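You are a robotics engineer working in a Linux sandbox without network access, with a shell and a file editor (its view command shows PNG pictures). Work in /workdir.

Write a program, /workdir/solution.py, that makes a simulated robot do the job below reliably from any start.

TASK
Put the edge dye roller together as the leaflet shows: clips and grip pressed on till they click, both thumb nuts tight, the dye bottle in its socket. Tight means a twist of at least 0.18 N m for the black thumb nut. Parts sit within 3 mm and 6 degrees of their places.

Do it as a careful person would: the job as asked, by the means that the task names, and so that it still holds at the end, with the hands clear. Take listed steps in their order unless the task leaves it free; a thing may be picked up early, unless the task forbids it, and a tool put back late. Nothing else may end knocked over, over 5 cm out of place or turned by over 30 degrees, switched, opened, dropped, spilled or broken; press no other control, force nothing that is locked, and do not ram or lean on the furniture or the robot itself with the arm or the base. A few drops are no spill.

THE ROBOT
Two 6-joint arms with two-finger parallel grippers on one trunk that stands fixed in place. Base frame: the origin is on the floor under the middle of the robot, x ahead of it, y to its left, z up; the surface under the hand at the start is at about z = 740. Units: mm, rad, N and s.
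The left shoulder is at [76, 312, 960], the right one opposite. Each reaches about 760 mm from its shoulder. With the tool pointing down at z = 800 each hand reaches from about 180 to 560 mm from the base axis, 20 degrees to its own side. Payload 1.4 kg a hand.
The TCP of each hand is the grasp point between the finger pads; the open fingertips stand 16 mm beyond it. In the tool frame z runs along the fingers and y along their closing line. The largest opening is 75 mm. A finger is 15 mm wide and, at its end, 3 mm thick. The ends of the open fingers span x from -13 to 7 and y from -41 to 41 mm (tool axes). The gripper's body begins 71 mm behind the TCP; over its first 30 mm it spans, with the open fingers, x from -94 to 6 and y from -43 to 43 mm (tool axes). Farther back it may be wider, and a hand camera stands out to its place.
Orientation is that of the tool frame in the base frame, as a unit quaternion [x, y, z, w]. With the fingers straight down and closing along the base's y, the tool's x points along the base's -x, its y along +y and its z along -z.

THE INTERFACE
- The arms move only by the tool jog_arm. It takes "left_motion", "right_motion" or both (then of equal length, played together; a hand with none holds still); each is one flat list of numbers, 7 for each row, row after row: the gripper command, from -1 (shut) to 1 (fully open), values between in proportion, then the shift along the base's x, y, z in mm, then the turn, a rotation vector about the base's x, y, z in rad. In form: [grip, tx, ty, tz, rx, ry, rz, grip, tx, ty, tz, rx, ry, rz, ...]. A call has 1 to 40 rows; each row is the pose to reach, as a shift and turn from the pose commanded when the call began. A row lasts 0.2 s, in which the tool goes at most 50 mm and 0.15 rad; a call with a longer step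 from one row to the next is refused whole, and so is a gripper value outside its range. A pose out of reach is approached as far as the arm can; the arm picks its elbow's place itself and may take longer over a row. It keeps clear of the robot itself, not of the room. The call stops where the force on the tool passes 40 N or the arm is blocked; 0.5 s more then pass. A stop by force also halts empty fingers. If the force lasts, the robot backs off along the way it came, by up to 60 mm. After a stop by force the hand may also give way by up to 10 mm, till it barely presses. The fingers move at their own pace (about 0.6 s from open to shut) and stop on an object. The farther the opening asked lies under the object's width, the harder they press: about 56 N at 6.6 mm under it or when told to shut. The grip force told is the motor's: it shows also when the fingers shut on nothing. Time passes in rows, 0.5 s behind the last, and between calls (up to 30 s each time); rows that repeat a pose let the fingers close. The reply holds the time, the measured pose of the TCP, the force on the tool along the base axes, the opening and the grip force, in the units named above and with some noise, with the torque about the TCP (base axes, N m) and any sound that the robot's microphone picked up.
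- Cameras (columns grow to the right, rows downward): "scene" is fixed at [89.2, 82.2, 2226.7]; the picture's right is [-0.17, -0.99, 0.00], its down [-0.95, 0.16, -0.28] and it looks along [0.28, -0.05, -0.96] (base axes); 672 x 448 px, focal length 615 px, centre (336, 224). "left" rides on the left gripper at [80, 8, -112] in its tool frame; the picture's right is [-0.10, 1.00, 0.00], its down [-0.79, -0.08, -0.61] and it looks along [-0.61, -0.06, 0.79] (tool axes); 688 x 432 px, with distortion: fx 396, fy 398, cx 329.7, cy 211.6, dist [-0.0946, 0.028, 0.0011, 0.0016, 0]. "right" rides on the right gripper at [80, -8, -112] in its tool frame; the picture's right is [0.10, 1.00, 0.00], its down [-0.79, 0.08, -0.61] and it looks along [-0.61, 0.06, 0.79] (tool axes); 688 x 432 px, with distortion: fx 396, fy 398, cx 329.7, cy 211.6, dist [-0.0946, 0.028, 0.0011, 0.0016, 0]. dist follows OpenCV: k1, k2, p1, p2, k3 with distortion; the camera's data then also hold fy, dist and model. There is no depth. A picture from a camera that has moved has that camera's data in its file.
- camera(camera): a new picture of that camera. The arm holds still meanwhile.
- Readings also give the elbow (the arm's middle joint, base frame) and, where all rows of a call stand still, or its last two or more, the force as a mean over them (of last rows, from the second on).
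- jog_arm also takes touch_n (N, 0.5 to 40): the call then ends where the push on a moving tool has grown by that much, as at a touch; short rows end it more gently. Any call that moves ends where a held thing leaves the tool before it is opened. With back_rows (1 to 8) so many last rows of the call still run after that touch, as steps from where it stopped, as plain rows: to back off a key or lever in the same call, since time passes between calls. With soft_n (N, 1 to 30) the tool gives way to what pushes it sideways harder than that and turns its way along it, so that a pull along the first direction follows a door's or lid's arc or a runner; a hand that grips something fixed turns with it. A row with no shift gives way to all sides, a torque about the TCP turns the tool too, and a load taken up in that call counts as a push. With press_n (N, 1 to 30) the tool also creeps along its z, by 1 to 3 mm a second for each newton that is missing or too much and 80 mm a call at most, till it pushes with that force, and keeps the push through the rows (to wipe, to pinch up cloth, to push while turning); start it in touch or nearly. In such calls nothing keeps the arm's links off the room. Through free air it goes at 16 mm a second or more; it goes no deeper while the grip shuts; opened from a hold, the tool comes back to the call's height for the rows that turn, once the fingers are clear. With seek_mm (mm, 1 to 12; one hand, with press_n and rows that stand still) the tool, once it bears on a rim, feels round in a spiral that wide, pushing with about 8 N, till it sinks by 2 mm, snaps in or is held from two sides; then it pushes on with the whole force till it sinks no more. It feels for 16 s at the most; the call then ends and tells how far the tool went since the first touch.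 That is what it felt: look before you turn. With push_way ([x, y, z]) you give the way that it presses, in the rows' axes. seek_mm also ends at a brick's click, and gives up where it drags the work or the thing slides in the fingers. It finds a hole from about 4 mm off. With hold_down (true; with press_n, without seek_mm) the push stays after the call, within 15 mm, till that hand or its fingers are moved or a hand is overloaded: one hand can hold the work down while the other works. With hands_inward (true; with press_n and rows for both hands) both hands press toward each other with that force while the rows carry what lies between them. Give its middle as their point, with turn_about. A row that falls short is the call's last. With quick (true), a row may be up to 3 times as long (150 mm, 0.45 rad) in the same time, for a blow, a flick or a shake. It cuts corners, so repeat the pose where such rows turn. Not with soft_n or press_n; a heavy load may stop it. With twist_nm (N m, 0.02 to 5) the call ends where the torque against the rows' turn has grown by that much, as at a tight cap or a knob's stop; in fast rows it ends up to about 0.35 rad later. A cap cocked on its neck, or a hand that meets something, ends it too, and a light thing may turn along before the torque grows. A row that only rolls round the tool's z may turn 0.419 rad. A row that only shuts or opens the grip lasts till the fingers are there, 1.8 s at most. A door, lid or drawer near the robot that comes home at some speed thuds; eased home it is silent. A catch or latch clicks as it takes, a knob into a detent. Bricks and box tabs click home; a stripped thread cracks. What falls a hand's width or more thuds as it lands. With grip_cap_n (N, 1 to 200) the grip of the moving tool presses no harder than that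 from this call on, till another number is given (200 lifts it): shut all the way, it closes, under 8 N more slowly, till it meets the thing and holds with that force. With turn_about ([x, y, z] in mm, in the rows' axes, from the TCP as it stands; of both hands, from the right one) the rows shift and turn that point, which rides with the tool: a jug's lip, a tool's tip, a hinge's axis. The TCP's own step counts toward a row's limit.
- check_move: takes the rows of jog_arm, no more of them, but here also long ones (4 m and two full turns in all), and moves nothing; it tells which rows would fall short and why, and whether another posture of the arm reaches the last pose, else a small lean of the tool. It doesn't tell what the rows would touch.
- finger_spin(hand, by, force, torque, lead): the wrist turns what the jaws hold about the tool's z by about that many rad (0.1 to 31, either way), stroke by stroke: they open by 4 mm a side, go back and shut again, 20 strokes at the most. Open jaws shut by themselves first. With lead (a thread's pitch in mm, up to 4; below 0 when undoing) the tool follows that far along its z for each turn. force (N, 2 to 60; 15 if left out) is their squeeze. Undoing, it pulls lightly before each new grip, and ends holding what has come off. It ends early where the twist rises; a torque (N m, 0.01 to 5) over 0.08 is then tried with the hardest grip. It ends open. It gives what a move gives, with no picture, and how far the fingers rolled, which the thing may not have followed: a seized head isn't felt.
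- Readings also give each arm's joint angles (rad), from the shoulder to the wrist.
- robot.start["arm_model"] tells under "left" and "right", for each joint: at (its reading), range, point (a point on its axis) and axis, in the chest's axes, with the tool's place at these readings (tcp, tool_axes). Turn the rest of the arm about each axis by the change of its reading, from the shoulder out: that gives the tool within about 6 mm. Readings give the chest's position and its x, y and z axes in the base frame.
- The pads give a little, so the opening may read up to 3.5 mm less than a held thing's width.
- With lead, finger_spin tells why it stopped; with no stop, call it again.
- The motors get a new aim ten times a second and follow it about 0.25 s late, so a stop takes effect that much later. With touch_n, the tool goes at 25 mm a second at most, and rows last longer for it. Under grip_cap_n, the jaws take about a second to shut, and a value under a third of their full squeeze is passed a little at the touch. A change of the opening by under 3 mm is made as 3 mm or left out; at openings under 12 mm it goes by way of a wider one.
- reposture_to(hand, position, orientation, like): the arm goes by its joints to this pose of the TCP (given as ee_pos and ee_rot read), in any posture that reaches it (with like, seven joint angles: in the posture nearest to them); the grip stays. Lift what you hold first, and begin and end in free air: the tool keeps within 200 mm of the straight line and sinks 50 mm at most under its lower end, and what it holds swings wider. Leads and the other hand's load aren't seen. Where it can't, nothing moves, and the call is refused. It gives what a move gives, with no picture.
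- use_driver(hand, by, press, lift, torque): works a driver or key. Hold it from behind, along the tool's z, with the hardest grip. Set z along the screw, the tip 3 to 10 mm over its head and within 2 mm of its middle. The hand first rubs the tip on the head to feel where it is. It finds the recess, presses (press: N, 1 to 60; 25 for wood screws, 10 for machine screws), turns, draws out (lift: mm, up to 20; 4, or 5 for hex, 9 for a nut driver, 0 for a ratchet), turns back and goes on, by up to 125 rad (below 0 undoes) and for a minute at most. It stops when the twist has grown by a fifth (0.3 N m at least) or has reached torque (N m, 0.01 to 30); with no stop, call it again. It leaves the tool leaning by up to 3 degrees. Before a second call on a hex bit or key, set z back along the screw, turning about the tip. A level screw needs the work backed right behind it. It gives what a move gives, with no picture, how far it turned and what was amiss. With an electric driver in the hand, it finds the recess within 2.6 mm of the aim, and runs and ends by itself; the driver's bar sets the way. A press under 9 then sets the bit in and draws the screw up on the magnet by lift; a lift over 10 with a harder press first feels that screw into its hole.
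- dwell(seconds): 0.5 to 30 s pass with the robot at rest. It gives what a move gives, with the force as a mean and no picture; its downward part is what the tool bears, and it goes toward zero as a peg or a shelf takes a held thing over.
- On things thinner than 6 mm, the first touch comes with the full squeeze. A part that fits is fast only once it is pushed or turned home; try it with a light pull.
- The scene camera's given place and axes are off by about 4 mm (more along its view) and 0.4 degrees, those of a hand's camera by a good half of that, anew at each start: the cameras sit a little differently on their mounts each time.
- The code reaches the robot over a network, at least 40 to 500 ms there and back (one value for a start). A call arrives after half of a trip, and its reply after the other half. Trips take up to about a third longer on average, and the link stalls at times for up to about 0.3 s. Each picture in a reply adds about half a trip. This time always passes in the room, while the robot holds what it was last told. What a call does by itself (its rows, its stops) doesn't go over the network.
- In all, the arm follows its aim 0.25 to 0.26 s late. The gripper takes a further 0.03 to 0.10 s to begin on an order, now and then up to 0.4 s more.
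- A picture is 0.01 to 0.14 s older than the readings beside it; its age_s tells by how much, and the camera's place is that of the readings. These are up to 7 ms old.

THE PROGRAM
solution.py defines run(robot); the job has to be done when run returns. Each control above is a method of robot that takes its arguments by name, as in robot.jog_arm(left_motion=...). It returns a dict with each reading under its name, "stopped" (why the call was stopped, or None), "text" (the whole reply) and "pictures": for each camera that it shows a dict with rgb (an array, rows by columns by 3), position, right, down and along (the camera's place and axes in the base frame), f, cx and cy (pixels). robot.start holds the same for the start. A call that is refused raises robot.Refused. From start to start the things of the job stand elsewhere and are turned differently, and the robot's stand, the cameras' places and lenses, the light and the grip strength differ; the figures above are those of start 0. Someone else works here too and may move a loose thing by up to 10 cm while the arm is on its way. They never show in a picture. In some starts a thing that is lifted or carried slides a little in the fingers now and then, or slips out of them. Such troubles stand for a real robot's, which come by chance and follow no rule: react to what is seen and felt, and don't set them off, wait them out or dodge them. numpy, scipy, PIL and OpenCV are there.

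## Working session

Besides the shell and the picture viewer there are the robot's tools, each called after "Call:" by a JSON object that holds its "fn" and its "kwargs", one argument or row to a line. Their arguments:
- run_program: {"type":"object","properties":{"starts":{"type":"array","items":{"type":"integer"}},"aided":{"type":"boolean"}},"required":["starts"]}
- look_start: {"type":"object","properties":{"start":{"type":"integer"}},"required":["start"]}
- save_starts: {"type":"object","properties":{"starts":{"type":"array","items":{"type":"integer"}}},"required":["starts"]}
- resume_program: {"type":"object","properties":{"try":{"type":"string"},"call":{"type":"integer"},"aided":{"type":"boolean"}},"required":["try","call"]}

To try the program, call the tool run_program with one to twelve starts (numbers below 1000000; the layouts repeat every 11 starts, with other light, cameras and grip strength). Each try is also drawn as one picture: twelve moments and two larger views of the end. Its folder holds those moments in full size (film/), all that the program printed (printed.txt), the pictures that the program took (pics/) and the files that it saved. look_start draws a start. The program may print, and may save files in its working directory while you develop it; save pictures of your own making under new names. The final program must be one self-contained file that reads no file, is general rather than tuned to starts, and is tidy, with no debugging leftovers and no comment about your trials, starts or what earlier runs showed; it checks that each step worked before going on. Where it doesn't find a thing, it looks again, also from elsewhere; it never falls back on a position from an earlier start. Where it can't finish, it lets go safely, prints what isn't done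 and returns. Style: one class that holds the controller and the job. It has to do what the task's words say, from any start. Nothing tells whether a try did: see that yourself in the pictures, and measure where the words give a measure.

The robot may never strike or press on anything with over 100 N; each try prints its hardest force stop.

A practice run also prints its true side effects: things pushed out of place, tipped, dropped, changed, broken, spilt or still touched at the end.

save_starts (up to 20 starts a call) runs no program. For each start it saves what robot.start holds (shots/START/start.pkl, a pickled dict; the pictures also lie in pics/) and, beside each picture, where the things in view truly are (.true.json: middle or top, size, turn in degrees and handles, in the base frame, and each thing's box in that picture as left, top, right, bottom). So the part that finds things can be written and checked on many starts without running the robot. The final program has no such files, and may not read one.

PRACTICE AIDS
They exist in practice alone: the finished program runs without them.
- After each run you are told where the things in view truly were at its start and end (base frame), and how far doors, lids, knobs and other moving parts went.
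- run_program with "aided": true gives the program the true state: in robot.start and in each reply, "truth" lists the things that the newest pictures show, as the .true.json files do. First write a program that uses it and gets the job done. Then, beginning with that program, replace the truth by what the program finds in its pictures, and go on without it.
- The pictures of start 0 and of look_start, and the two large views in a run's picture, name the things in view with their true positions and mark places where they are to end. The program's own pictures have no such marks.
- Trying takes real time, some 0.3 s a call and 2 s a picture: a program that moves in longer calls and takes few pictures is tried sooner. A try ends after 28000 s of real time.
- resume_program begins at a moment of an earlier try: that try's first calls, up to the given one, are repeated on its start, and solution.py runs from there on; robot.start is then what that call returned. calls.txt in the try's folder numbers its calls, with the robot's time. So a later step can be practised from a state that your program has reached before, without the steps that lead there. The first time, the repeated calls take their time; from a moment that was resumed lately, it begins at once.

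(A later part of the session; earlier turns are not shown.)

```bash
cd /workdir && ls && wc -l src/*.py && cat src/a_geom.py src/b_parts.py
```

```text
dev
old
pics
runs
shots
solution.py
src
start0
tmp
   349 src/a_geom.py
   174 src/b_parts.py
   236 src/c_arm.py
   190 src/d_see.py
  1105 src/e_job.py
  2054 total
from collections import Counter
from functools import cache
from itertools import product
from types import SimpleNamespace as Record

import cv2
import numpy as np
from scipy.ndimage import gaussian_filter1d
from scipy.spatial import ConvexHull
from scipy.spatial.transform import Rotation

X, Y, Z = np.eye(3)
inv = np.linalg.inv
norm = np.linalg.norm
rad = np.radians


# ---------------------------------------------------------------- geometry

def unit(v):
    return np.asarray(v, float) / (norm(v, axis=-1, keepdims=True) + 1e-12)


def rot(vector):
    return cv2.Rodrigues(np.array(vector, float))[0]


def turn(axis, degrees):
    return rot(np.asarray(axis) * rad(degrees))


def rotvec(R):
    return Rotation.from_matrix(R[:3, :3]).as_rotvec()


def frame(p=(0, 0, 0), R=None):
    M = np.eye(4)
    M[:3, 3] = p
    if R is not None:
        M[:3, :3] = R
    return M


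def carry(M, points):
    return np.asarray(points, float) @ M[:3, :3].T + M[:3, 3]


def shifted(M, by):
    return frame(M[:3, 3] + by, M[:3, :3])


def nudged(M, twist):
    """M turned about its own origin by twist[3:] and shifted by twist[:3] (outer axes)."""
    return frame(M[:3, 3] + twist[:3], rot(twist[3:]) @ M[:3, :3])


def gap(A, B):
    """The twist that takes pose B to pose A."""
    return np.r_[A[:3, 3] - B[:3, 3], rotvec(A[:3, :3] @ B[:3, :3].T)]


def lever(offset):
    """Carries a twist over to a point that lies offset from its own."""
    A = np.eye(6)
    A[:3, 3:] = np.cross(np.eye(3), offset).T
    return A


def in_axes(R):
    return np.kron(np.eye(2), R[:3, :3])


def doubt(shift, lift, tilt, yaw):
    """A covariance of a pose, from mm sideways and upward and degrees of tilt and yaw."""
    return np.diag(np.square([shift, shift, lift, rad(tilt), rad(tilt), rad(yaw)]))


def distance(A, B):
    """How far apart two poses are, a radian counting as 300 mm."""
    twist = gap(A, B)
    return max(norm(twist[:3]), 300 * norm(twist[3:]))


def heading(v):
    return np.degrees(np.arctan2(v[1], v[0]))


def angle(a, b):
    return np.degrees(np.arccos(np.clip(unit(a) @ unit(b), -1, 1)))


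def swing(a, b):
    """The shortest turn that takes direction a to direction b."""
    return turn(unit(np.cross(a, b)), angle(a, b))


# ---------------------------------------------------------------- shapes
# A shape is a union of convex solids, with points sampled along its edges.

TONES = dict(table=(200, 200, 190), green=(52, 95, 70), wood=(170, 120, 66), red=(175, 48, 43),
             black=(45, 45, 47), blue=(40, 78, 155), brass=(175, 130, 25), cream=(200, 197, 182),
             brown=(52, 32, 28), white=(200, 200, 205), steel=(np.nan,) * 3)


def hull(corners, tone, step=3.0, edges=True):
    corners = np.array(corners, float)
    planes = np.unique(ConvexHull(corners).equations.round(4) + 0.0, axis=0)
    on = np.abs(corners @ planes[:, :3].T + planes[:, 3]) < 0.03
    rows = []
    for i in range(len(planes) if edges else 0):
        for j in range(i):
            both = corners[on[:, i] & on[:, j]]
            if len(both) == 2:
                n = max(1, round(norm(both[1] - both[0]) / step))
                for s in (np.arange(n) + 0.5) / n:
                    rows.append([both[0] + s * (both[1] - both[0]), unit(both[1] - both[0]),
                                 planes[i, :3], planes[j, :3]])
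    middle = corners.mean(axis=0)
    return Record(planes=planes, corners=corners, tone=tone, rows=np.reshape(rows, (-1, 4, 3)), hole=False,
                  middle=middle, radius=norm(corners - middle, axis=1).max())


def box(xs, ys, zs, tone, step=3.0, edges=True):
    return hull([(x, y, z) for x in xs for y in ys for z in zs], tone, step, edges)


def rod(centre, axis, span, radius, tone, step=3.0, hole=False):
    """A cylinder, or a cone where two radii are given; a hole shows its rims and hides nothing."""
    u = unit(np.cross(axis, Y if abs(axis[2]) > 0.9 else Z))
    v = np.cross(axis, u)
    radii = np.broadcast_to(radius, 2)
    ends = [np.array(centre, float) + s * axis for s in span]

    def spoke(a):
        return np.cos(a) * u + np.sin(a) * v

    def side(a):
        return unit(spoke(a) + axis * (radii[0] - radii[1]) / (span[1] - span[0]))

    rows = []
    for end, r, sign in zip(ends, radii, (-1, 1)):
        for a in np.linspace(0, 2 * np.pi, max(12, round(2 * np.pi * r / step)), endpoint=False):
            rows.append([end + r * spoke(a), spoke(a + np.pi / 2), sign * axis, -side(a) if hole else side(a)])
    n = max(2, round((span[1] - span[0]) / step))
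    for a in np.arange(0 if hole else 30) * np.pi / 15:
        p, q = (end + r * spoke(a) for end, r in zip(ends, radii))
        for s in (np.arange(n) + 0.5) / n:
            rows.append([p + s * (q - p), unit(q - p), side(a - np.pi / 30), side(a + np.pi / 30)])
    corners = [end + r * spoke(a) for end, r in zip(ends, radii) for a in np.arange(12) * np.pi / 6]
    solid = hull(corners, tone, edges=False)
    solid.rows, solid.hole = np.array(rows), hole
    return solid


def rounded_rim(half_length, half_width, height, radius, tone):
    """The outer edges of an open box with rounded corners; like a hole, it hides nothing."""
    solid = hull([((half_length - radius * (1 - np.cos(a))) * s, (half_width - radius * (1 - np.sin(a))) * t, z)
                  for s, t, z, a in product((-1, 1), (-1, 1), (0, height), np.linspace(0, np.pi / 2, 5))], tone)
    solid.hole = True
    return solid


def set_off(solid, by):
    planes = np.c_[solid.planes[:, :3], solid.planes[:, 3] - solid.planes[:, :3] @ by]
    return Record(planes=planes, corners=solid.corners + by, tone=solid.tone, middle=solid.middle + by,
                  radius=solid.radius)


def depth_in(solid, points):
    return -(points @ solid.planes[:, :3].T + solid.planes[:, 3]).max(axis=-1)


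def shape(*parts):
    """Joins solids and drops the edges that the union hides or smooths over."""
    solids = [s for s in parts if not s.hole]
    rows, tones = [], []
    for part in parts:
        p, _, n1, n2 = part.rows.transpose(1, 0, 2)
        keep = np.ones(len(p), bool)
        if not part.hole:
            others = [s for s in solids if s is not part]
            alike = [s for s in others if s.tone == part.tone]

            def inside(a, b, among):
                return sum((depth_in(s, p + 0.2 * (a * n1 + b * n2)) > 0 for s in among), np.zeros(len(p))) > 0

            keep = ~inside(1, 1, others) | (inside(1, -1, others) != inside(-1, 1, others))
            keep &= inside(1, 1, others) | ~(inside(1, -1, alike) | inside(-1, 1, alike))
        rows.append(part.rows[keep])
        tones += [TONES[part.tone]] * keep.sum()
    corners = np.concatenate([s.corners for s in solids])
    middle = (corners.min(axis=0) + corners.max(axis=0)) / 2
    return Record(solids=solids, rows=np.concatenate(rows), tones=np.reshape(tones, (-1, 3)), corners=corners,
                  middle=middle, radius=norm(corners - middle, axis=1).max())


def first_hits(items, eye, points):
    """Where the rays from eye through points first meet the placed shapes: fraction of the way, and tone."""
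    rays = points - eye
    reach = np.full(len(points), np.inf)
    tones = np.tile(np.array(TONES['table'], float), (len(points), 1))
    for form, pose in items:
        start, local = (eye - pose[:3, 3]) @ pose[:3, :3], rays @ pose[:3, :3]
        ways = unit(local)

        def passing(ball):
            to = ball.middle - start
            return np.flatnonzero(to @ to - (ways @ to) ** 2 < ball.radius ** 2)

        for solid in form.solids if len(passing(form)) else ():
            near = passing(solid)
            if not len(near):
                continue
            slope = local[near] @ solid.planes[:, :3].T + 1e-12
            t = -(solid.planes[:, :3] @ start + solid.planes[:, 3]) / slope
            enter = np.where(slope < 0, t, 0).max(axis=1)
            hit = (enter < np.where(slope > 0, t, np.inf).min(axis=1)) & (enter < reach[near])
            reach[near[hit]] = enter[hit]
            tones[near[hit]] = TONES[solid.tone]
    return reach, tones


# ---------------------------------------------------------------- pictures

def project(picture, camera, points):
    """Pixels and depths of points, seen from the camera pose."""
    c = carry(inv(camera), points)
    depth = np.maximum(c[..., 2], 1.0)
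    x, y = np.clip(c[..., 0] / depth, -1.5, 1.5), np.clip(c[..., 1] / depth, -1.5, 1.5)
    k1, k2, p1, p2, k3 = picture.get('dist', np.zeros(5))
    r2 = x * x + y * y
    gain = 1 + r2 * (k1 + r2 * (k2 + r2 * k3))
    u = x * gain + 2 * p1 * x * y + p2 * (r2 + 2 * x * x)
    v = y * gain + p1 * (r2 + 2 * y * y) + 2 * p2 * x * y
    pixels = np.stack([u * picture['f'] + picture['cx'], v * picture.get('fy', picture['f']) + picture['cy']], -1)
    return pixels, c[..., 2]


def sight(picture, camera, pixels):
    """Unit rays through pixels."""
    K = np.array([[picture['f'], 0, picture['cx']], [0, picture.get('fy', picture['f']), picture['cy']], [0, 0, 1]])
    flat = cv2.undistortPoints(np.reshape(pixels, (-1, 1, 2)).astype(float), K,
                               np.array(picture.get('dist', np.zeros(5)), float))[:, 0]
    return unit(np.c_[flat, np.ones(len(flat))] @ camera[:3, :3].T)


def given_camera(picture):
    axes = np.array([picture['right'], picture['down'], picture['along']]).T
    return frame(picture['position'], Rotation.from_matrix(axes).as_matrix())


def in_frame(picture, pixels, depth, border=3):
    height, width = picture['rgb'].shape[:2]
    return (depth > 30) & (pixels > border).all(-1) & (pixels < (width - border, height - border)).all(-1)


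def outline(picture, camera, form, pose, scene, border=3):
    """The edge points of a placed shape that the camera should see, and the colour step due at each."""
    eye = camera[:3, 3]
    p = carry(pose, form.rows[:, 0])
    along, n1, n2 = (form.rows[:, k] @ pose[:3, :3].T for k in (1, 2, 3))
    way = unit(eye - p)
    f1, f2 = (n1 * way).sum(1), (n2 * way).sum(1)
    rim = f1 * f2 < 0
    pixels, depth = project(picture, camera, p)
    crease = (f1 > 0.06) & (f2 > 0.06) & ((n1 * n2).sum(1) < 0.9)
    end_on = np.abs((along * way).sum(1)) > 0.97
    k = np.flatnonzero((rim | crease) & in_frame(picture, pixels, depth, border) & ~end_on)
    across = unit(np.cross(along[k], way[k]))
    across *= np.sign((across * (n1 + n2)[k]).sum(1, keepdims=True) + 1e-9)
    beside = np.where(rim[k], depth[k] * 1.2 / picture['f'], 0)
    reach, tones = first_hits(scene, eye, p[k] + across * beside[:, None])
    clear = (1 - reach) * depth[k] < np.where(rim[k], 2.2, 0.7)
    due = np.where(rim[k, None], tones - form.tones[k], np.nan)
    k, across, due = k[clear], across[clear], due[clear]
    run = unit(project(picture, camera, p[k] + 0.5 * along[k])[0] - pixels[k])
    normal = run[:, ::-1] * (1, -1)
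    step = ((project(picture, camera, p[k] + 0.1 * across)[0] - pixels[k]) * normal).sum(1, keepdims=True) * 10
    return Record(points=p[k], pixels=pixels[k], normal=normal * np.sign(step), due=due, rim=rim[k],
                  tones=form.tones[k], gain=across * np.abs(step))


def edge_marks(picture, line, span, count=5):
    """For each outline point the likeliest edges within span pixels across it: offsets and strengths."""
    offsets = np.arange(-span - 3, span + 3.01, 0.5)
    grid = line.pixels[:, None] + offsets[None, :, None] * line.normal[:, None]
    run = (line.normal[:, ::-1] * (1, -1))[:, None]
    strips = [cv2.remap(picture['levels'], (grid + s * run).astype(np.float32), None, cv2.INTER_LINEAR,
                        borderMode=cv2.BORDER_REPLICATE) for s in (-1.3, 0, 1.3)]
    colours = sum(strips) / 3
    slope = gaussian_filter1d(colours, 1.3, axis=1, order=1) * 2
    askew = norm(gaussian_filter1d(strips[2] - strips[0], 1.3, axis=1), axis=2) / 2.6
    contrast = np.nan_to_num(norm(line.due, axis=1))[:, None]
    known = contrast > 45
    size = norm(slope, axis=2)
    alike = (slope * unit(np.nan_to_num(line.due))[:, None]).sum(2) / (size + 1e-6)
    fits = np.where(known, np.clip(0.25 + 1.5 * alike, 0.03, 1), 1)
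    floor = 1.5 + 0.025 * colours.mean(axis=2) + 0.025 * contrast * known
    a, b, c = size[:, :-2], size[:, 1:-1], size[:, 2:]
    strength = np.where((b > a) & (b >= c) & (np.abs(offsets[1:-1]) <= span),
                        (fits * size ** 2 / (size ** 2 + floor ** 2 + 5 * askew ** 2))[:, 1:-1], 0)
    where = offsets[1:-1] + 0.25 * np.clip((a - c) / np.minimum(a - 2 * b + c, -1e-6), -1, 1)
    best = np.argsort(-strength, axis=1)[:, :count]
    return np.take_along_axis(where, best, 1), np.take_along_axis(strength, best, 1)


def support(where, strength, moved, blur):
    """How well marks lie on an outline that was moved across itself, and each mark's share in that."""
    near = strength * np.exp(-0.5 * ((where - moved[:, None]) / blur) ** 2)
    total = near.sum(1) + 0.12
    return near.max(1), near / total[:, None]


def best_shift(J, where, strength, root, mean, span, rng):
    """The parameter change (prior: mean, and root of the covariance) that lays an outline on marks within span.

    Returns the change and the information that the picture gives about it."""
    A = J @ root
    rest = J @ mean
    worth = min(1.0, 6.0 / np.sqrt(len(J)))

    def settle(e):
        for blur in (1.8, 1.4, 1.1, 0.9, 0.8, 0.7):
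            share = support(where, strength, A @ e + rest, blur)[1]
            w = share.sum(1) * worth / blur ** 2
            aim = (share * where).sum(1) / (share.sum(1) + 1e-9) - rest
            e = np.linalg.solve((A.T * w) @ A + np.eye(6), A.T @ (w * aim))
        fit = support(where, strength, A @ e + rest, 1.0)[0]
        return worth * np.log(fit + 0.2).sum() - 0.5 * e @ e, e, w

    def scattered(seeds, count, pixels):
        scatter = np.linalg.cholesky(inv(A.T @ A / len(A) * 6 / pixels ** 2 + np.eye(6)))
        steps = rng.normal(size=(count * len(seeds), 6)) * rng.uniform(0.4, 1.3, (count * len(seeds), 1))
        return np.r_[seeds, np.repeat(seeds, count, axis=0) + steps @ scatter.T]

    kept = here = np.linalg.solve(root, -mean)[None]
    if span > 5:
        bins = np.arange(-span - 6, span + 6, 0.5)
        few = rng.permutation(len(J))[:240]
        for count, pixels, blur, keep in ((1800, span * 0.7, max(1.8, span / 6), 40),
                                          (30, span * 0.3, max(1.5, span / 9), 20), (30, span * 0.15, 1.2, 4)):
            tries = scattered(kept, count, pixels)
            table = np.log(0.2 + (strength[few, :, None] * np.exp(
                -0.5 * ((where[few, :, None] - bins) / blur) ** 2)).max(1))
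            at = np.clip((tries @ A[few].T + rest[few] - bins[0]) * 2 + 0.5, 0, len(bins) - 1).astype(int)
            score = table[np.arange(len(few)), at].mean(1) * len(J) * worth - 0.5 * (tries ** 2).sum(1)
            kept = tries[np.argsort(-score)[:keep]]
        kept = np.r_[here, kept]
    _, e, w = max(map(settle, kept), key=lambda r: r[0])
    return root @ e + mean, (J.T * w) @ J

# ---------------------------------------------------------------- the kit
# Each part is described as it sits in the finished roller, in the base's axes.

TABLE = 740.0
ORIGIN = np.zeros(3)
SIDES = (-1, 1)
LEVEL = np.eye(3)


def pinch(point, axis, width, face, cost=0.0):
    """Two opposite faces for the pads: where to aim, the closing line, and the faces' extent (low, high)."""
    return Record(point=np.array(point, float), axis=axis, width=width, face=np.array(face, float), cost=cost)


def kind(name, parts, seats=(), pinches=(), rests=(LEVEL,), falls=(), fold=1, axis=Z, weight=0.0, way=-Z, entry=0.0,
         stop=0.0, drop=0.0, slack=(1.2, 1.2), play=(0.7, 0.7, 0.3, 0.4, 0.4, 0.6), press=(), host=None):
    """A sort of thing.

    rests: ways to set it down; falls: other ways it may lie; fold: the order of its symmetry about axis.
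    It goes in along way. It meets a rim at entry before its seat, unless it is within slack (along x, and across), and
    slides in till stop before it, the last drop of that by itself. play: how loosely it sits, in mm and degrees;
    press: the forces to try till it snaps; host: the sort that takes it."""
    form = shape(*parts)
    return Record(name=name, form=form, laden=form, middle=form.middle, radius=form.radius, weight=weight,
                  seats=[frame(p) for p in seats], pinches=pinches, rests=rests, falls=falls, axis=axis, round=fold > 2,
                  spins=np.array([frame(R=turn(axis, 360 * k / fold)) for k in range(fold)]),
                  way=way, entry=entry, stop=stop, drop=drop, slack=np.array(slack), press=press, host=host,
                  play=np.diag(np.r_[play[:3], rad(play[3:])] ** 2), riders=(), grasps=None)


def base_solids():
    solids = [box((-79.6, 79.6), (-99.8, 99.8), (0, 11.3), 'green', 4),
              rod((30.2, 78.2, 0), Z, (11.3, 27.6), 20.4, 'green'),
              rod((30.2, 78.2, 0), Z, (11.3, 27.6), 16.5, 'green', hole=True)]
    for s in SIDES:
        y, wall = 36.5 * s, (11.3, 25.3)
        solids += [box((62.7 * s, 77.7 * s), (-13.6, 39.7), (11.3, 67.4), 'green'),
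                   rod((70 * s, 28, 0), Z, (67.4, 87.1), 2.6, 'steel', 2),
                   box((49.2 * s, 52.9 * s), (-19.7, 19.7), (11.3, 16.8), 'green'),
                   box((-12, 12), (99.8 * s, 122.2 * s), (0, 2.9), 'steel')]
        for t in SIDES:
            solids += [box((-49.7, 49.7), (y + 5.5 * t, y + 9.4 * t), wall, 'green'),
                       box((45.7 * t, 49.7 * t), (y - 5.5, y + 5.5), wall, 'green')]
    return solids


BASE = kind('base', base_solids())
PARTS_BOARD = kind('parts board', [
    box((-85, 85), (-145, 145), (0, 8.3), 'wood', 5),
    *[box((-65, 5), (y + 5.5 * s, y + 11.3 * s), (8.3, 20), 'wood', 5) for y in (25, -35) for s in SIDES],
    *[box((60 + 3 * s, 60 + 9 * s), (y - 4, y + 4), (8.3, 19), 'wood', 5) for y in (15, -45) for s in SIDES],
    *[box((x, x + 10), (-120, -100), (8.3, 17), 'wood', 5) for x in (-70, -50, 0, 20)]])
ROLLER_REST = kind('roller rest', [
    box((-90, 90), (-150, 150), (0, 8.3), 'wood', 5),
    *[box((40.4 * s, 50 * s), (-145, -20.4), (8.3, 20.2), 'wood', 5) for s in SIDES],
    *[box((-50 + 5 * s, -50 + 18 * s), (y - 4, y + 4), (8.3, 44), 'wood', 5) for y in (55, 135) for s in SIDES],
    *[box((40 + 13 * s, 40 + 17 * s), (117, 146), (8.3, 14), 'wood', 5) for s in SIDES]])
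TROUGH = kind('trough', [
    rounded_rim(47.8, 25.8, 27.6, 4.3, 'cream'), box((-46, 46), (-24, 24), (0, 2), 'cream', edges=False),
    *[box((-44, 44), (24 * s, 25.8 * s), (0, 27.6), 'cream', edges=False) for s in SIDES],
    *[box((46 * s, 47.8 * s), (-22, 22), (0, 27.6), 'cream', edges=False) for s in SIDES]],
    seats=[(0, 0, 12)], fold=2, weight=0.4, entry=14, slack=(1.3, 1.3), play=(0.8, 0.8, 0.3, 0.4, 0.4, 0.9),
    pinches=[pinch((0, 0, 23), Y, 52, ((-48, 0, 0), (48, 0, 28))),
             *[pinch((47 * s, 0, 21), X, 2, ((47 * s, -24, 2), (47 * s, 24, 28)), 3) for s in SIDES],
             pinch((0, 25, 21), Y, 2, ((-46, 25, 2), (46, 25, 28)), 3)])
CHEEK = kind('cheek', [
    box(xs, (-5, 5), (0, top), 'steel', 2) for xs, top in
    (((-45, -12.9), 46), ((-12.9, -3.3), 32), ((-3.3, 22.7), 46), ((22.7, 29), 30), ((29, 45), 46))],
    seats=[(0, -36.5, 12), (0, 36.5, 12)], weight=1.1, entry=14, slack=(0.9, 0.8), play=(0.5, 0.4, 0.3, 2, 0.4, 0.4),
    pinches=[pinch((4, 0, 39), Y, 10, ((-3, 0, 0), (22, 0, 46)))])
ROLLER = kind('roller', [
    rod(ORIGIN, Y, (-9.8, 9.8), 27.9, 'brass'), rod(ORIGIN, Y, (-63.4, 46.2), 4, 'steel', 2),
    *[rod((0, 28 * s, 0), Y, (-2.3, 2.3), 6.4, 'steel', 2) for s in SIDES]],
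    seats=[(-8, 0, 48)], fold=24, axis=Y, weight=4.0, entry=16.5, slack=(1.0, 1.3), play=(0.7, 1.2, 0.3, 0.4, 0.4, 0.7),
    host=CHEEK, pinches=[pinch((0, 0, 16), Y, 20, ((-14, 0, 5), (14, 0, 26)))])
WIPER = kind('wiper', [box((-2.3, 2.3), (-45.8, 45.8), (0.5, 15.2), 'black', 2),
                       box((-1.4, 1.4), (-13.7, 13.7), (15.2, 23.7), 'black', 2)],
             seats=[(25.9, 0, 42)], fold=2, weight=0.1, entry=16, slack=(0.8, 9), play=(0.6, 1.8, 0.3, 0.4, 2, 0.6),
             host=CHEEK, rests=(LEVEL, turn(Y, 90)),
             pinches=[pinch((0, 0, 19), X, 5, ((0, -13, 0), (0, 13, 24))),
                      pinch((0, 0, 12), Z, 24, ((-2.5, -13, 12), (2.5, 13, 12)), 1),
                      pinch((0, 0, 20), Y, 27, ((-2.5, 0, 15), (2.5, 0, 24)), 0.5)])
CLIP = kind('clip', [box((-13.8, 13.8), (-6.8, 6.8), (6, 14), 'red', 1.5),
                     box((-3.7, 3.7), (-3.9, 3.9), (0, 6), 'red', 1.5)],
            seats=[(-8, -36.5, 53), (-8, 36.5, 53)], fold=2, weight=0.05, entry=5, stop=1.2, slack=(1.1, 9),
            play=(0.8, 1.5, 0.6, 2, 1, 2), press=(22, 26, 30), host=CHEEK,
            rests=(LEVEL, turn(X, 180), turn(X, 90)), falls=(turn(Y, 90), turn(Y, 28)),
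            pinches=[*[pinch((x, 0, 10 + x / 5), Y, 14, ((-14, 0, 6), (14, 0, 14)), x / 8) for x in (0, 7)],
                     *[pinch((0, 0, z), X, 28, ((0, -7, 6), (0, 7, 14)), cost) for z, cost in ((10, 0.3), (7, 0.9))]])
GRIP = kind('grip', [rod(ORIGIN, Y, (-9.6, 9.6), 15.7, 'black', 2),
                     rod(ORIGIN, Y, (-4, 9.6), 4.2, 'black', 1.5, hole=True)],
            seats=[(-8, -60, 48)], fold=24, axis=Y, weight=0.2, way=Y, entry=14, play=(1, 2.5, 0.6, 0.8, 0.4, 0.8),
            press=(16, 20, 24, 28), host=ROLLER,
            rests=(LEVEL, turn(X, 90), turn(X, -90)),
            pinches=[pinch(ORIGIN, X, 32, ((0, -10, -2), (0, 10, 2)))])
PLATE = kind('plate', [
    *[box(xs, ys, (0, 4.8), 'steel') for xs, ys in (((-80, 80), (-29, -23.6)), ((-80, 80), (1.5, 29)),
                                                    ((-80, -31.4), (-23.6, 1.5)), ((15, 80), (-23.6, 1.5)))],
    *[rod((70 * s, 17, 0), Z, (0, 4.8), 3.8, 'steel', 1.5, hole=True) for s in SIDES]],
    seats=[(0, 11, 68.2)], weight=3.0, entry=19, drop=4,
    pinches=[pinch((x, 0, z), Y, 58, ((-80, 0, 0), (80, 0, 5)), cost)
             for x, z, cost in ((0, 1, 0), (12, 1, 0), (6, 2.5, 3))])
FENCE = kind('fence', [
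    box((-80, 80), (-13.5, 13.5), (0, 3.8), 'blue'), box((-35.6, 35.6), (-13.5, -8.6), (3.8, 20), 'blue'),
    *[rod((70 * s, 1.5, 0), Z, (0, 3.8), 3.8, 'blue', 1.5, hole=True) for s in SIDES]],
    seats=[(0, 26.5, 73)], weight=0.4, entry=14.5, pinches=[pinch((0, -11, 13), Y, 5, ((-35, -11, 4), (35, -11, 20)))])
NUT = kind('nut', [rod(ORIGIN, Z, (12.6, 24.6), 13.7, 'black', 2), rod(ORIGIN, Z, (0, 12.6), 9.15, 'steel', 2),
                   rod(ORIGIN, Z, (0, 24.6), 3.1, 'black', 1.5, hole=True)],
           seats=[(-70, 28, 77.5), (70, 28, 77.5)], fold=24, weight=0.3, entry=10, stop=6, slack=(1.4, 1.4),
           play=(0.4, 0.4, 2.5, 1, 1, 1),
           rests=(LEVEL, turn(X, 180), turn(X, 90)), falls=(turn(X, 70),),
           pinches=[pinch((0, 0, 19), Y, 27, ((-3, 0, 12.6), (3, 0, 25))),
                    pinch((0, 0, 6), Y, 18, ((-2, 0, 0), (2, 0, 12.6)), 1)])
BOTTLE = kind('bottle', [
    rod(ORIGIN, Z, span, radius, tone) for span, radius, tone in
    (((0, 19.8), 16, 'brown'), ((19.8, 54.5), 16, 'white'), ((54.5, 59), 16, 'brown'), ((59, 69.2), (16, 8.8), 'brown'),
     ((69.2, 80.6), 8.8, 'white'), ((80.6, 97), (4.1, 1.8), 'white'))],
    seats=[(30.2, 78.2, 12)], fold=24, weight=0.6, entry=15.6, slack=(0.9, 0.9), play=(0.4, 0.4, 0.3, 0.8, 0.8, 1),
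    rests=(LEVEL, turn(X, 90)),
    pinches=[pinch((0, 0, z), Y, 32, ((-2, 0, 2), (2, 0, 59))) for z in (50, 36)])

STEPS = (TROUGH, CHEEK, ROLLER, WIPER, CLIP, GRIP, PLATE, FENCE, NUT, BOTTLE)
FIXTURES = (BASE, PARTS_BOARD, ROLLER_REST)
LOOSE = (BOTTLE, TROUGH, NUT, CLIP)


def stow(board, *riders):
    """Tells which parts lie ready on a board, and where."""
    forms = [(board.form, ORIGIN)] + [(sort.form, np.array(place, float)) for sort, place in riders]
    board.riders = riders
    board.laden = Record(solids=[set_off(solid, place) for form, place in forms for solid in form.solids],
                         rows=np.concatenate([form.rows + np.outer((1, 0, 0, 0), place) for form, place in forms]),
                         tones=np.concatenate([form.tones for form, _ in forms]),
                         middle=board.middle, radius=board.radius)


stow(PARTS_BOARD, (CHEEK, (-30, 25, 9)), (CHEEK, (-30, -35, 9)), (WIPER, (60, -15, 9)))
stow(ROLLER_REST, (ROLLER, (-50, 95, 41)), (GRIP, (40, 131, 25)), (PLATE, (0, -51, 21)), (FENCE, (0, -125, 21)))


def lowest(form, pose):
    return carry(pose, form.corners)[:, 2].min()


def resting(sort, R, place):
    """The pose of a part turned by R, with its middle over place and its lowest point at place's height."""
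    pose = frame(place - R @ sort.middle, R)
    return shifted(pose, Z * (place[2] - lowest(sort.form, pose)))


def nearest_spin(sort, pose, other):
    """Of the poses that look the same as this one, the one that is turned most like the other."""
    same = pose @ sort.spins
    return same[np.argmax((same[:, :3, :3] * other[:3, :3]).sum(axis=(1, 2)))]


def misplacement(sort, pose, due):
    """The twist from where a part should be to where it is, leaving out turns that don't show."""
    if sort.round:
        pose = frame(pose[:3, 3], swing(due[:3, :3] @ sort.axis, pose[:3, :3] @ sort.axis) @ due[:3, :3])
    return gap(nearest_spin(sort, pose, due), due)


def stances(sort, step, fallen=True):
    """The distinct orientations in which a part can lie on a level surface, step degrees apart."""
    if not sort.seats:
        return [turn(Z, yaw) for yaw in np.arange(-48, 49, step)]
    found = []
    for R in sort.rests + sort.falls * fallen:
        period = 360 / len(sort.spins) if abs((R @ sort.axis)[2]) > 0.99 else 360
        found += [turn(Z, yaw) @ R for yaw in np.arange(0, period - 1e-6, step)]
    return found
```

```bash
cd /workdir && cat src/c_arm.py
```

```text
# ---------------------------------------------------------------- the arm and its hand

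DOWN = np.diag([-1.0, 1.0, -1.0])
UPPER_ARM, FOREARM, WRIST_LINK, ELBOW_BEND, SHOULDER_OUT = 264.0, 252.24, 74.0, 0.2402, 20.0
WRIST_TO_TCP = np.array([44.0, 0.0, 166.3])
LIMITS = np.array([(-1.6, 1.6), (-0.6, 1.9), (0.42, 2.8), (-1.5, 1.5), (-1.5, 1.5), (-2.03, 2.03)])
STIFFNESS = np.array([80.0, 80.0, 80.0, 10.0, 10.0, 10.0])
DRAG = np.array([3.5, -8.0, 8.0, 6.0, -5.0, 5.0]) * 1e-3
FLAW_DOUBT = np.square(np.r_[[rad(1.9)] * 6, [rad(2.4)] * 4, [2.2] * 3, [rad(0.7)] * 3, [1.9 / 300] * 9,
                             [1.0] * 3, [rad(0.2)] * 3])
FLAWS = len(FLAW_DOUBT)
TRUNK_FRONT, TRUNK_TOP = 160.0, 870.0
HAND_CORNERS = np.array([(x, y * side, z) for side in SIDES for x, y, z in (
    (7, 41, 16), (10, 60, -60), (-102, 60, -45), (-90, 45, -215), (0, 45, -215), (106, 24, -100), (106, 24, -138))], float)
WIDEST = 75.0
FINGERTIP = 16.0
LEAN_STEP = 7.5


def forward(shoulder, q):
    a, b, t = q[1], q[1] + q[2] - ELBOW_BEND, q[1] + q[2] + q[3]
    out = SHOULDER_OUT + UPPER_ARM * np.sin(a) + FOREARM * np.sin(b) + WRIST_LINK * np.sin(t)
    up = UPPER_ARM * np.cos(a) + FOREARM * np.cos(b) + WRIST_LINK * np.cos(t)
    R = rot(Z * q[0]) @ rot(Y * (t - np.pi)) @ rot(X * q[4]) @ rot(Z * q[5]) @ DOWN
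    return frame(shoulder + (out * np.cos(q[0]), out * np.sin(q[0]), up) + R @ WRIST_TO_TCP, R)


def inverse(shoulder, poses, offsets=0.0):
    """Joint angles for tool poses, and the room left to the joints' limits and the trunk (negative: out of reach)."""
    R, (low, high) = poses[..., :3, :3], LIMITS.T + offsets
    wrist = poses[..., :3, 3] - R @ WRIST_TO_TCP - shoulder
    az = np.arctan2(wrist[..., 1], wrist[..., 0])
    c, s = np.cos(az), np.sin(az)
    across = c[..., None] * R[..., 1, :] - s[..., None] * R[..., 0, :]
    t = np.pi + np.arctan2(-c * R[..., 0, 2] - s * R[..., 1, 2], -R[..., 2, 2])
    out = np.hypot(wrist[..., 0], wrist[..., 1]) - SHOULDER_OUT - WRIST_LINK * np.sin(t)
    up = wrist[..., 2] - WRIST_LINK * np.cos(t)
    stretch = (out ** 2 + up ** 2 - UPPER_ARM ** 2 - FOREARM ** 2) / (2 * UPPER_ARM * FOREARM)
    longest = np.cos(low[2] - ELBOW_BEND)
    bend = np.arccos(np.clip(stretch, -1, longest))
    a = np.arctan2(out, up) - np.arctan2(FOREARM * np.sin(bend), UPPER_ARM + FOREARM * np.cos(bend))
    q = np.stack([az, a, bend + ELBOW_BEND, t - a - bend - ELBOW_BEND, np.arcsin(np.clip(across[..., 2], -1, 1)),
                  np.arctan2(-across[..., 0], across[..., 1])], -1)
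    room = np.minimum(q - low, high - q)
    room[..., 2] = np.minimum(high[2] - q[..., 2], (longest - stretch) * 2)
    ahead, above = (poses[..., k, 3:] + R[..., k, :] @ HAND_CORNERS.T - edge
                    for k, edge in ((0, TRUNK_FRONT), (2, TRUNK_TOP)))
    return q, np.minimum(room.min(-1), (np.maximum(ahead, above).min(-1) - 25) / 150)


def jacobian(shoulder, q):
    here = forward(shoulder, q)
    outward, across = np.array([np.cos(q[0]), np.sin(q[0]), 0]), np.array([-np.sin(q[0]), np.cos(q[0]), 0])
    a, b, t = q[1], q[1] + q[2] - ELBOW_BEND, q[1] + q[2] + q[3]
    links = [SHOULDER_OUT * outward] + [size * (np.sin(lean) * outward + np.cos(lean) * Z)
                                        for size, lean in ((UPPER_ARM, a), (FOREARM, b), (WRIST_LINK, t))]
    pivots = shoulder + np.cumsum([np.zeros(3), *links, np.zeros(3)], axis=0)
    axes = np.array([Z, across, across, across, np.sin(t) * Z - np.cos(t) * outward, -here[:3, 2]])
    return np.r_[np.cross(axes, here[:3, 3] - pivots).T, axes.T]


def joint_flaws(shoulder, pose):
    J = jacobian(shoulder, inverse(shoulder, pose)[0])
    return np.c_[J, J[:, 1:5] * J[2, 1:5] / 1000]


@cache
def mid_flaws(*shoulder):
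    middle = np.add(shoulder, (340, -50 * np.sign(shoulder[1]), -110))
    return middle, joint_flaws(np.array(shoulder), frame(middle, aimed(0, 10, 0))) * np.repeat((1, 0), 3)[:, None]


def flaw_basis(shoulder, pose):
    """How the true tool pose departs from the read one: by the joints' offsets and sag, by a shift and turn of the
    whole arm, by a warp of its space, and by what is left over here and now."""
    middle, there = mid_flaws(*shoulder)
    warp = np.kron(pose[:3, 3] - middle, np.eye(6, 3))
    return np.c_[joint_flaws(shoulder, pose) - there, np.eye(6), warp, np.eye(6)]


def within_reach(shoulder, pose):
    """The pose, moved level along the arm and tipped as far as it takes to reach it."""
    if inverse(shoulder, pose)[1] >= 0.015:
        return pose
    outward = unit((pose[:3, 3] - shoulder) * (1, 1, 0))
    shifts, tips = np.arange(-120, 121, 3), np.arange(-24, 25, 1.5)
    tries = np.array([[nudged(pose, np.r_[ORIGIN, np.cross(Z, outward) * rad(tip)])] * len(shifts) for tip in tips])
    tries[..., :3, 3] += np.outer(shifts, outward)
    worth = np.minimum(inverse(shoulder, tries)[1], 0.015) * 1e4 - np.hypot(shifts, 4 * tips[:, None])
    return tries[np.unravel_index(worth.argmax(), worth.shape)]


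def eased(length, pace):
    """Fractions of a move, one a row, that speed up to pace mm a row and slow down again."""
    for count in range(1, 200):
        steps = np.minimum(np.minimum(np.arange(count) + 1, count - np.arange(count)) * pace / 3, pace)
        if steps.sum() >= length:
            break
    return np.cumsum(steps) / steps.sum()


def line_to(start, end, pace):
    return [nudged(start, gap(end, start) * s) for s in eased(distance(start, end), pace)]


def aimed(azimuth, pitch, roll):
    return turn(Z, azimuth) @ turn(Y, -pitch) @ turn(Z, roll) @ DOWN


def finger_shape(side):
    """The part of a finger that the hand's camera sees, with its pad in the plane y = 0."""
    knee = [(7.05, 0.06, -11), (7.05, 7.54, -11), (-29.5, 0.9, -11), (-29.5, 2.9, -11)]
    tip = [(x, y, 16.1) for x in (-5.4, 6.9) for y in (0.06, 2.84)]
    root = [(7.5, 0.06, -50), (7.5, 23.4, -50), (-40.2, 0.9, -30), (-40.2, 2.9, -30)]
    form = shape(hull(np.array(tip + knee) * (1, side, 1), 'black', 1.5),
                 hull(np.array(knee + root) * (1, side, 1), 'black', 3))
    x, z = form.rows[:, 0, 0], form.rows[:, 0, 2]
    seen = (z > -45) & ((z > -27) | (x > 0))
    form.rows, form.tones = form.rows[seen], form.tones[seen]
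    return form


FINGERS = {side: finger_shape(side) for side in SIDES}
KNUCKLES = {side: shape(hull(np.array([(x, y, z) for x, z in ((8, -46), (8, -75), (-100, -75), (-100, -40), (-60, -30),
                                                              (-40, -22)) for y in (-0.5, 25 if z < -39 else 6)])
                             * (1, side, 1), 'black', edges=False)) for side in SIDES}
PALM = shape(box((-100, 10), (-64, 64), (-100, -60), 'black', edges=False))


def hand_items(tool, opening):
    """The hand as placed shapes that can hide things from its camera."""
    return [(PALM, tool)] + [(forms[side], tool @ frame((0, side * opening / 2, 0)))
                             for side in SIDES for forms in (FINGERS, KNUCKLES)]


def along_line(corners, step):
    corners = np.array(corners, float)
    return np.concatenate([np.linspace(a, b, int(norm(b - a) / step) + 2) for a, b in zip(corners, corners[1:])])


def lattice(low, high, step):
    axes = [np.linspace(a, b, int((b - a) / step + 0.999) + 1) for a, b in zip(low, high)]
    return np.stack(np.meshgrid(*axes), -1).reshape(-1, 3)


FINGER_SKIN = np.concatenate([
    along_line([(7, 0, -20), (7, 0, 16), (-5.4, 0, 16), (-30, 0, -10)], 3.5),
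    along_line([(7, 7.5, -11), (7, 2.9, 16), (-5.4, 2.9, 16), (-30, 5, -10)], 3.5),
    along_line([(7, 7.5, -11), (8, 24, -52), (9, 24, -70)], 6), along_line([(7, 0, -20), (9, 0, -60)], 8),
    along_line([(-30, 2, -10), (-48, 3, -23), (-68, 4, -33), (-102, 5, -41), (-102, 24, -56), (8, 24, -52)], 7),
    along_line([(-30, 7, -11), (-50, 20, -42)], 7), along_line([(-12, 6, -4), (-20, 21, -45)], 7)])
HAND_SKIN = np.concatenate([
    lattice((-100, -48, -62), (12, 48, -62), 20), lattice((12, -48, -95), (12, 48, -75), 20),
    lattice((-100, -48, -95), (-100, 48, -95), 20), along_line([(-10, 0, -114), (70, 0, -114)], 9),
    lattice((66, -24, -138), (106, 24, -100), 14), lattice((-90, -45, -215), (0, 45, -125), 45)])


def skin(opening):
    """Points on the hand's outside, in the tool frame."""
    return np.concatenate([(FINGER_SKIN + Y * opening / 2) * (1, side, 1) for side in SIDES] + [HAND_SKIN])


def on_pad(points):
    """Whether points, given in the tool frame, lie within a pad's outline."""
    x, z = points[..., 0], points[..., 2]
    return (x < 6.5) & (z < 15.5) & (z > -14) & (x > z - 20.5)


def grasp(sort, p, pose):
    """A tool pose in a part's frame, with the middle of the pads' hold and a cost for how weak that is."""
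    face = lattice(*p.face, 1.5)
    held = face[on_pad(carry(inv(pose), face))]
    extent = np.sqrt(held.var(axis=0).sum()) if len(held) > 3 else 0.0
    points = carry(pose, np.r_[skin(p.width + 3), skin(p.width + 10)])
    points = points[norm(points - sort.middle, axis=1) < sort.radius + 2]
    free = extent > 1.7 and not any((depth_in(solid, points) > -1.2).any() for solid in sort.form.solids)
    return Record(pose=pose, pinch=p, spot=held.mean(axis=0) if len(held) else p.point,
                  cost=p.cost + (3.5 / extent) ** 2 if free else np.inf)


def grasps_of(sort):
    """All grasps of a part; those that follow each other differ by one step of lean about the closing line."""
    if sort.grasps is None:
        sort.grasps = []
        for p, depth, flip, lean in product(sort.pinches, (1, 3, 5.5, 8.5, 12.5), SIDES, np.arange(0, 360, LEAN_STEP)):
            z = turn(p.axis, lean) @ -Z
            R = np.array([np.cross(p.axis * flip, z), p.axis * flip, z]).T
            sort.grasps.append(grasp(sort, p, frame(p.point - R @ (0.5, 0, FINGERTIP - depth), R)))
    return sort.grasps


# ---------------------------------------------------------------- free space
# What stands on the table is kept as a map of heights, one cell a square millimetre.

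MAP_CORNER, MAP_SIZE = np.array([130, -840]), (800, 1680)
MARGINS = (1, 2, 4, 8)


def height_maps(items):
    """The heights of placed shapes, grown by each of MARGINS."""
    tops = np.full(MAP_SIZE, TABLE, np.float32)
    for form, pose in items:
        for solid in form.solids:
            corners = carry(pose, solid.corners)[:, :2] - MAP_CORNER
            (x0, y0), (x1, y1) = (np.clip(np.round(c), 0, MAP_SIZE).astype(int)
                                  for c in (corners.min(axis=0), corners.max(axis=0) + 1))
            normals = solid.planes[:, :3] @ pose[:3, :3].T
            offsets = solid.planes[:, 3] - normals @ pose[:3, 3]
            x, y = np.arange(x0, x1)[:, None] + MAP_CORNER[0], np.arange(y0, y1) + MAP_CORNER[1]
            top, bottom = np.full((2, x1 - x0, y1 - y0), np.inf) * np.reshape((1, -1), (2, 1, 1))
            for n, d in zip(normals, offsets):
                z = -(n[0] * x + n[1] * y + d) / (n[2] if abs(n[2]) > 1e-4 else 1e-4)
                top, bottom = (top, np.maximum(bottom, z)) if n[2] < -1e-4 else (np.minimum(top, z), bottom)
            tops[x0:x1, y0:y1] = np.maximum(tops[x0:x1, y0:y1], np.where(top > bottom, top, 0))
    return [cv2.dilate(tops, cv2.getStructuringElement(cv2.MORPH_ELLIPSE, (2 * m + 1,) * 2)) + m for m in MARGINS]


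def height_at(heights, points):
    cells = np.clip(np.round(points[..., :2] - MAP_CORNER), 0, np.subtract(MAP_SIZE, 1)).astype(np.int32)
    return heights[cells[..., 0], cells[..., 1]]


def clearance(maps, poses, points):
    """For each pose the widest of MARGINS that the points, riding with it, keep from everything; else 0."""
    room = np.zeros(len(poses))
    for first in range(0, len(poses), 500):
        left = np.arange(first, min(first + 500, len(poses)))
        block = poses[left].astype(np.float32)
        placed = points.astype(np.float32) @ block[:, :3, :3].transpose(0, 2, 1) + block[:, None, :3, 3]
        for margin, heights in zip(MARGINS, maps):
            free = (placed[..., 2] >= height_at(heights, placed)).all(axis=1)
            left, placed = left[free], placed[free]
            room[left] = margin
    return room
```

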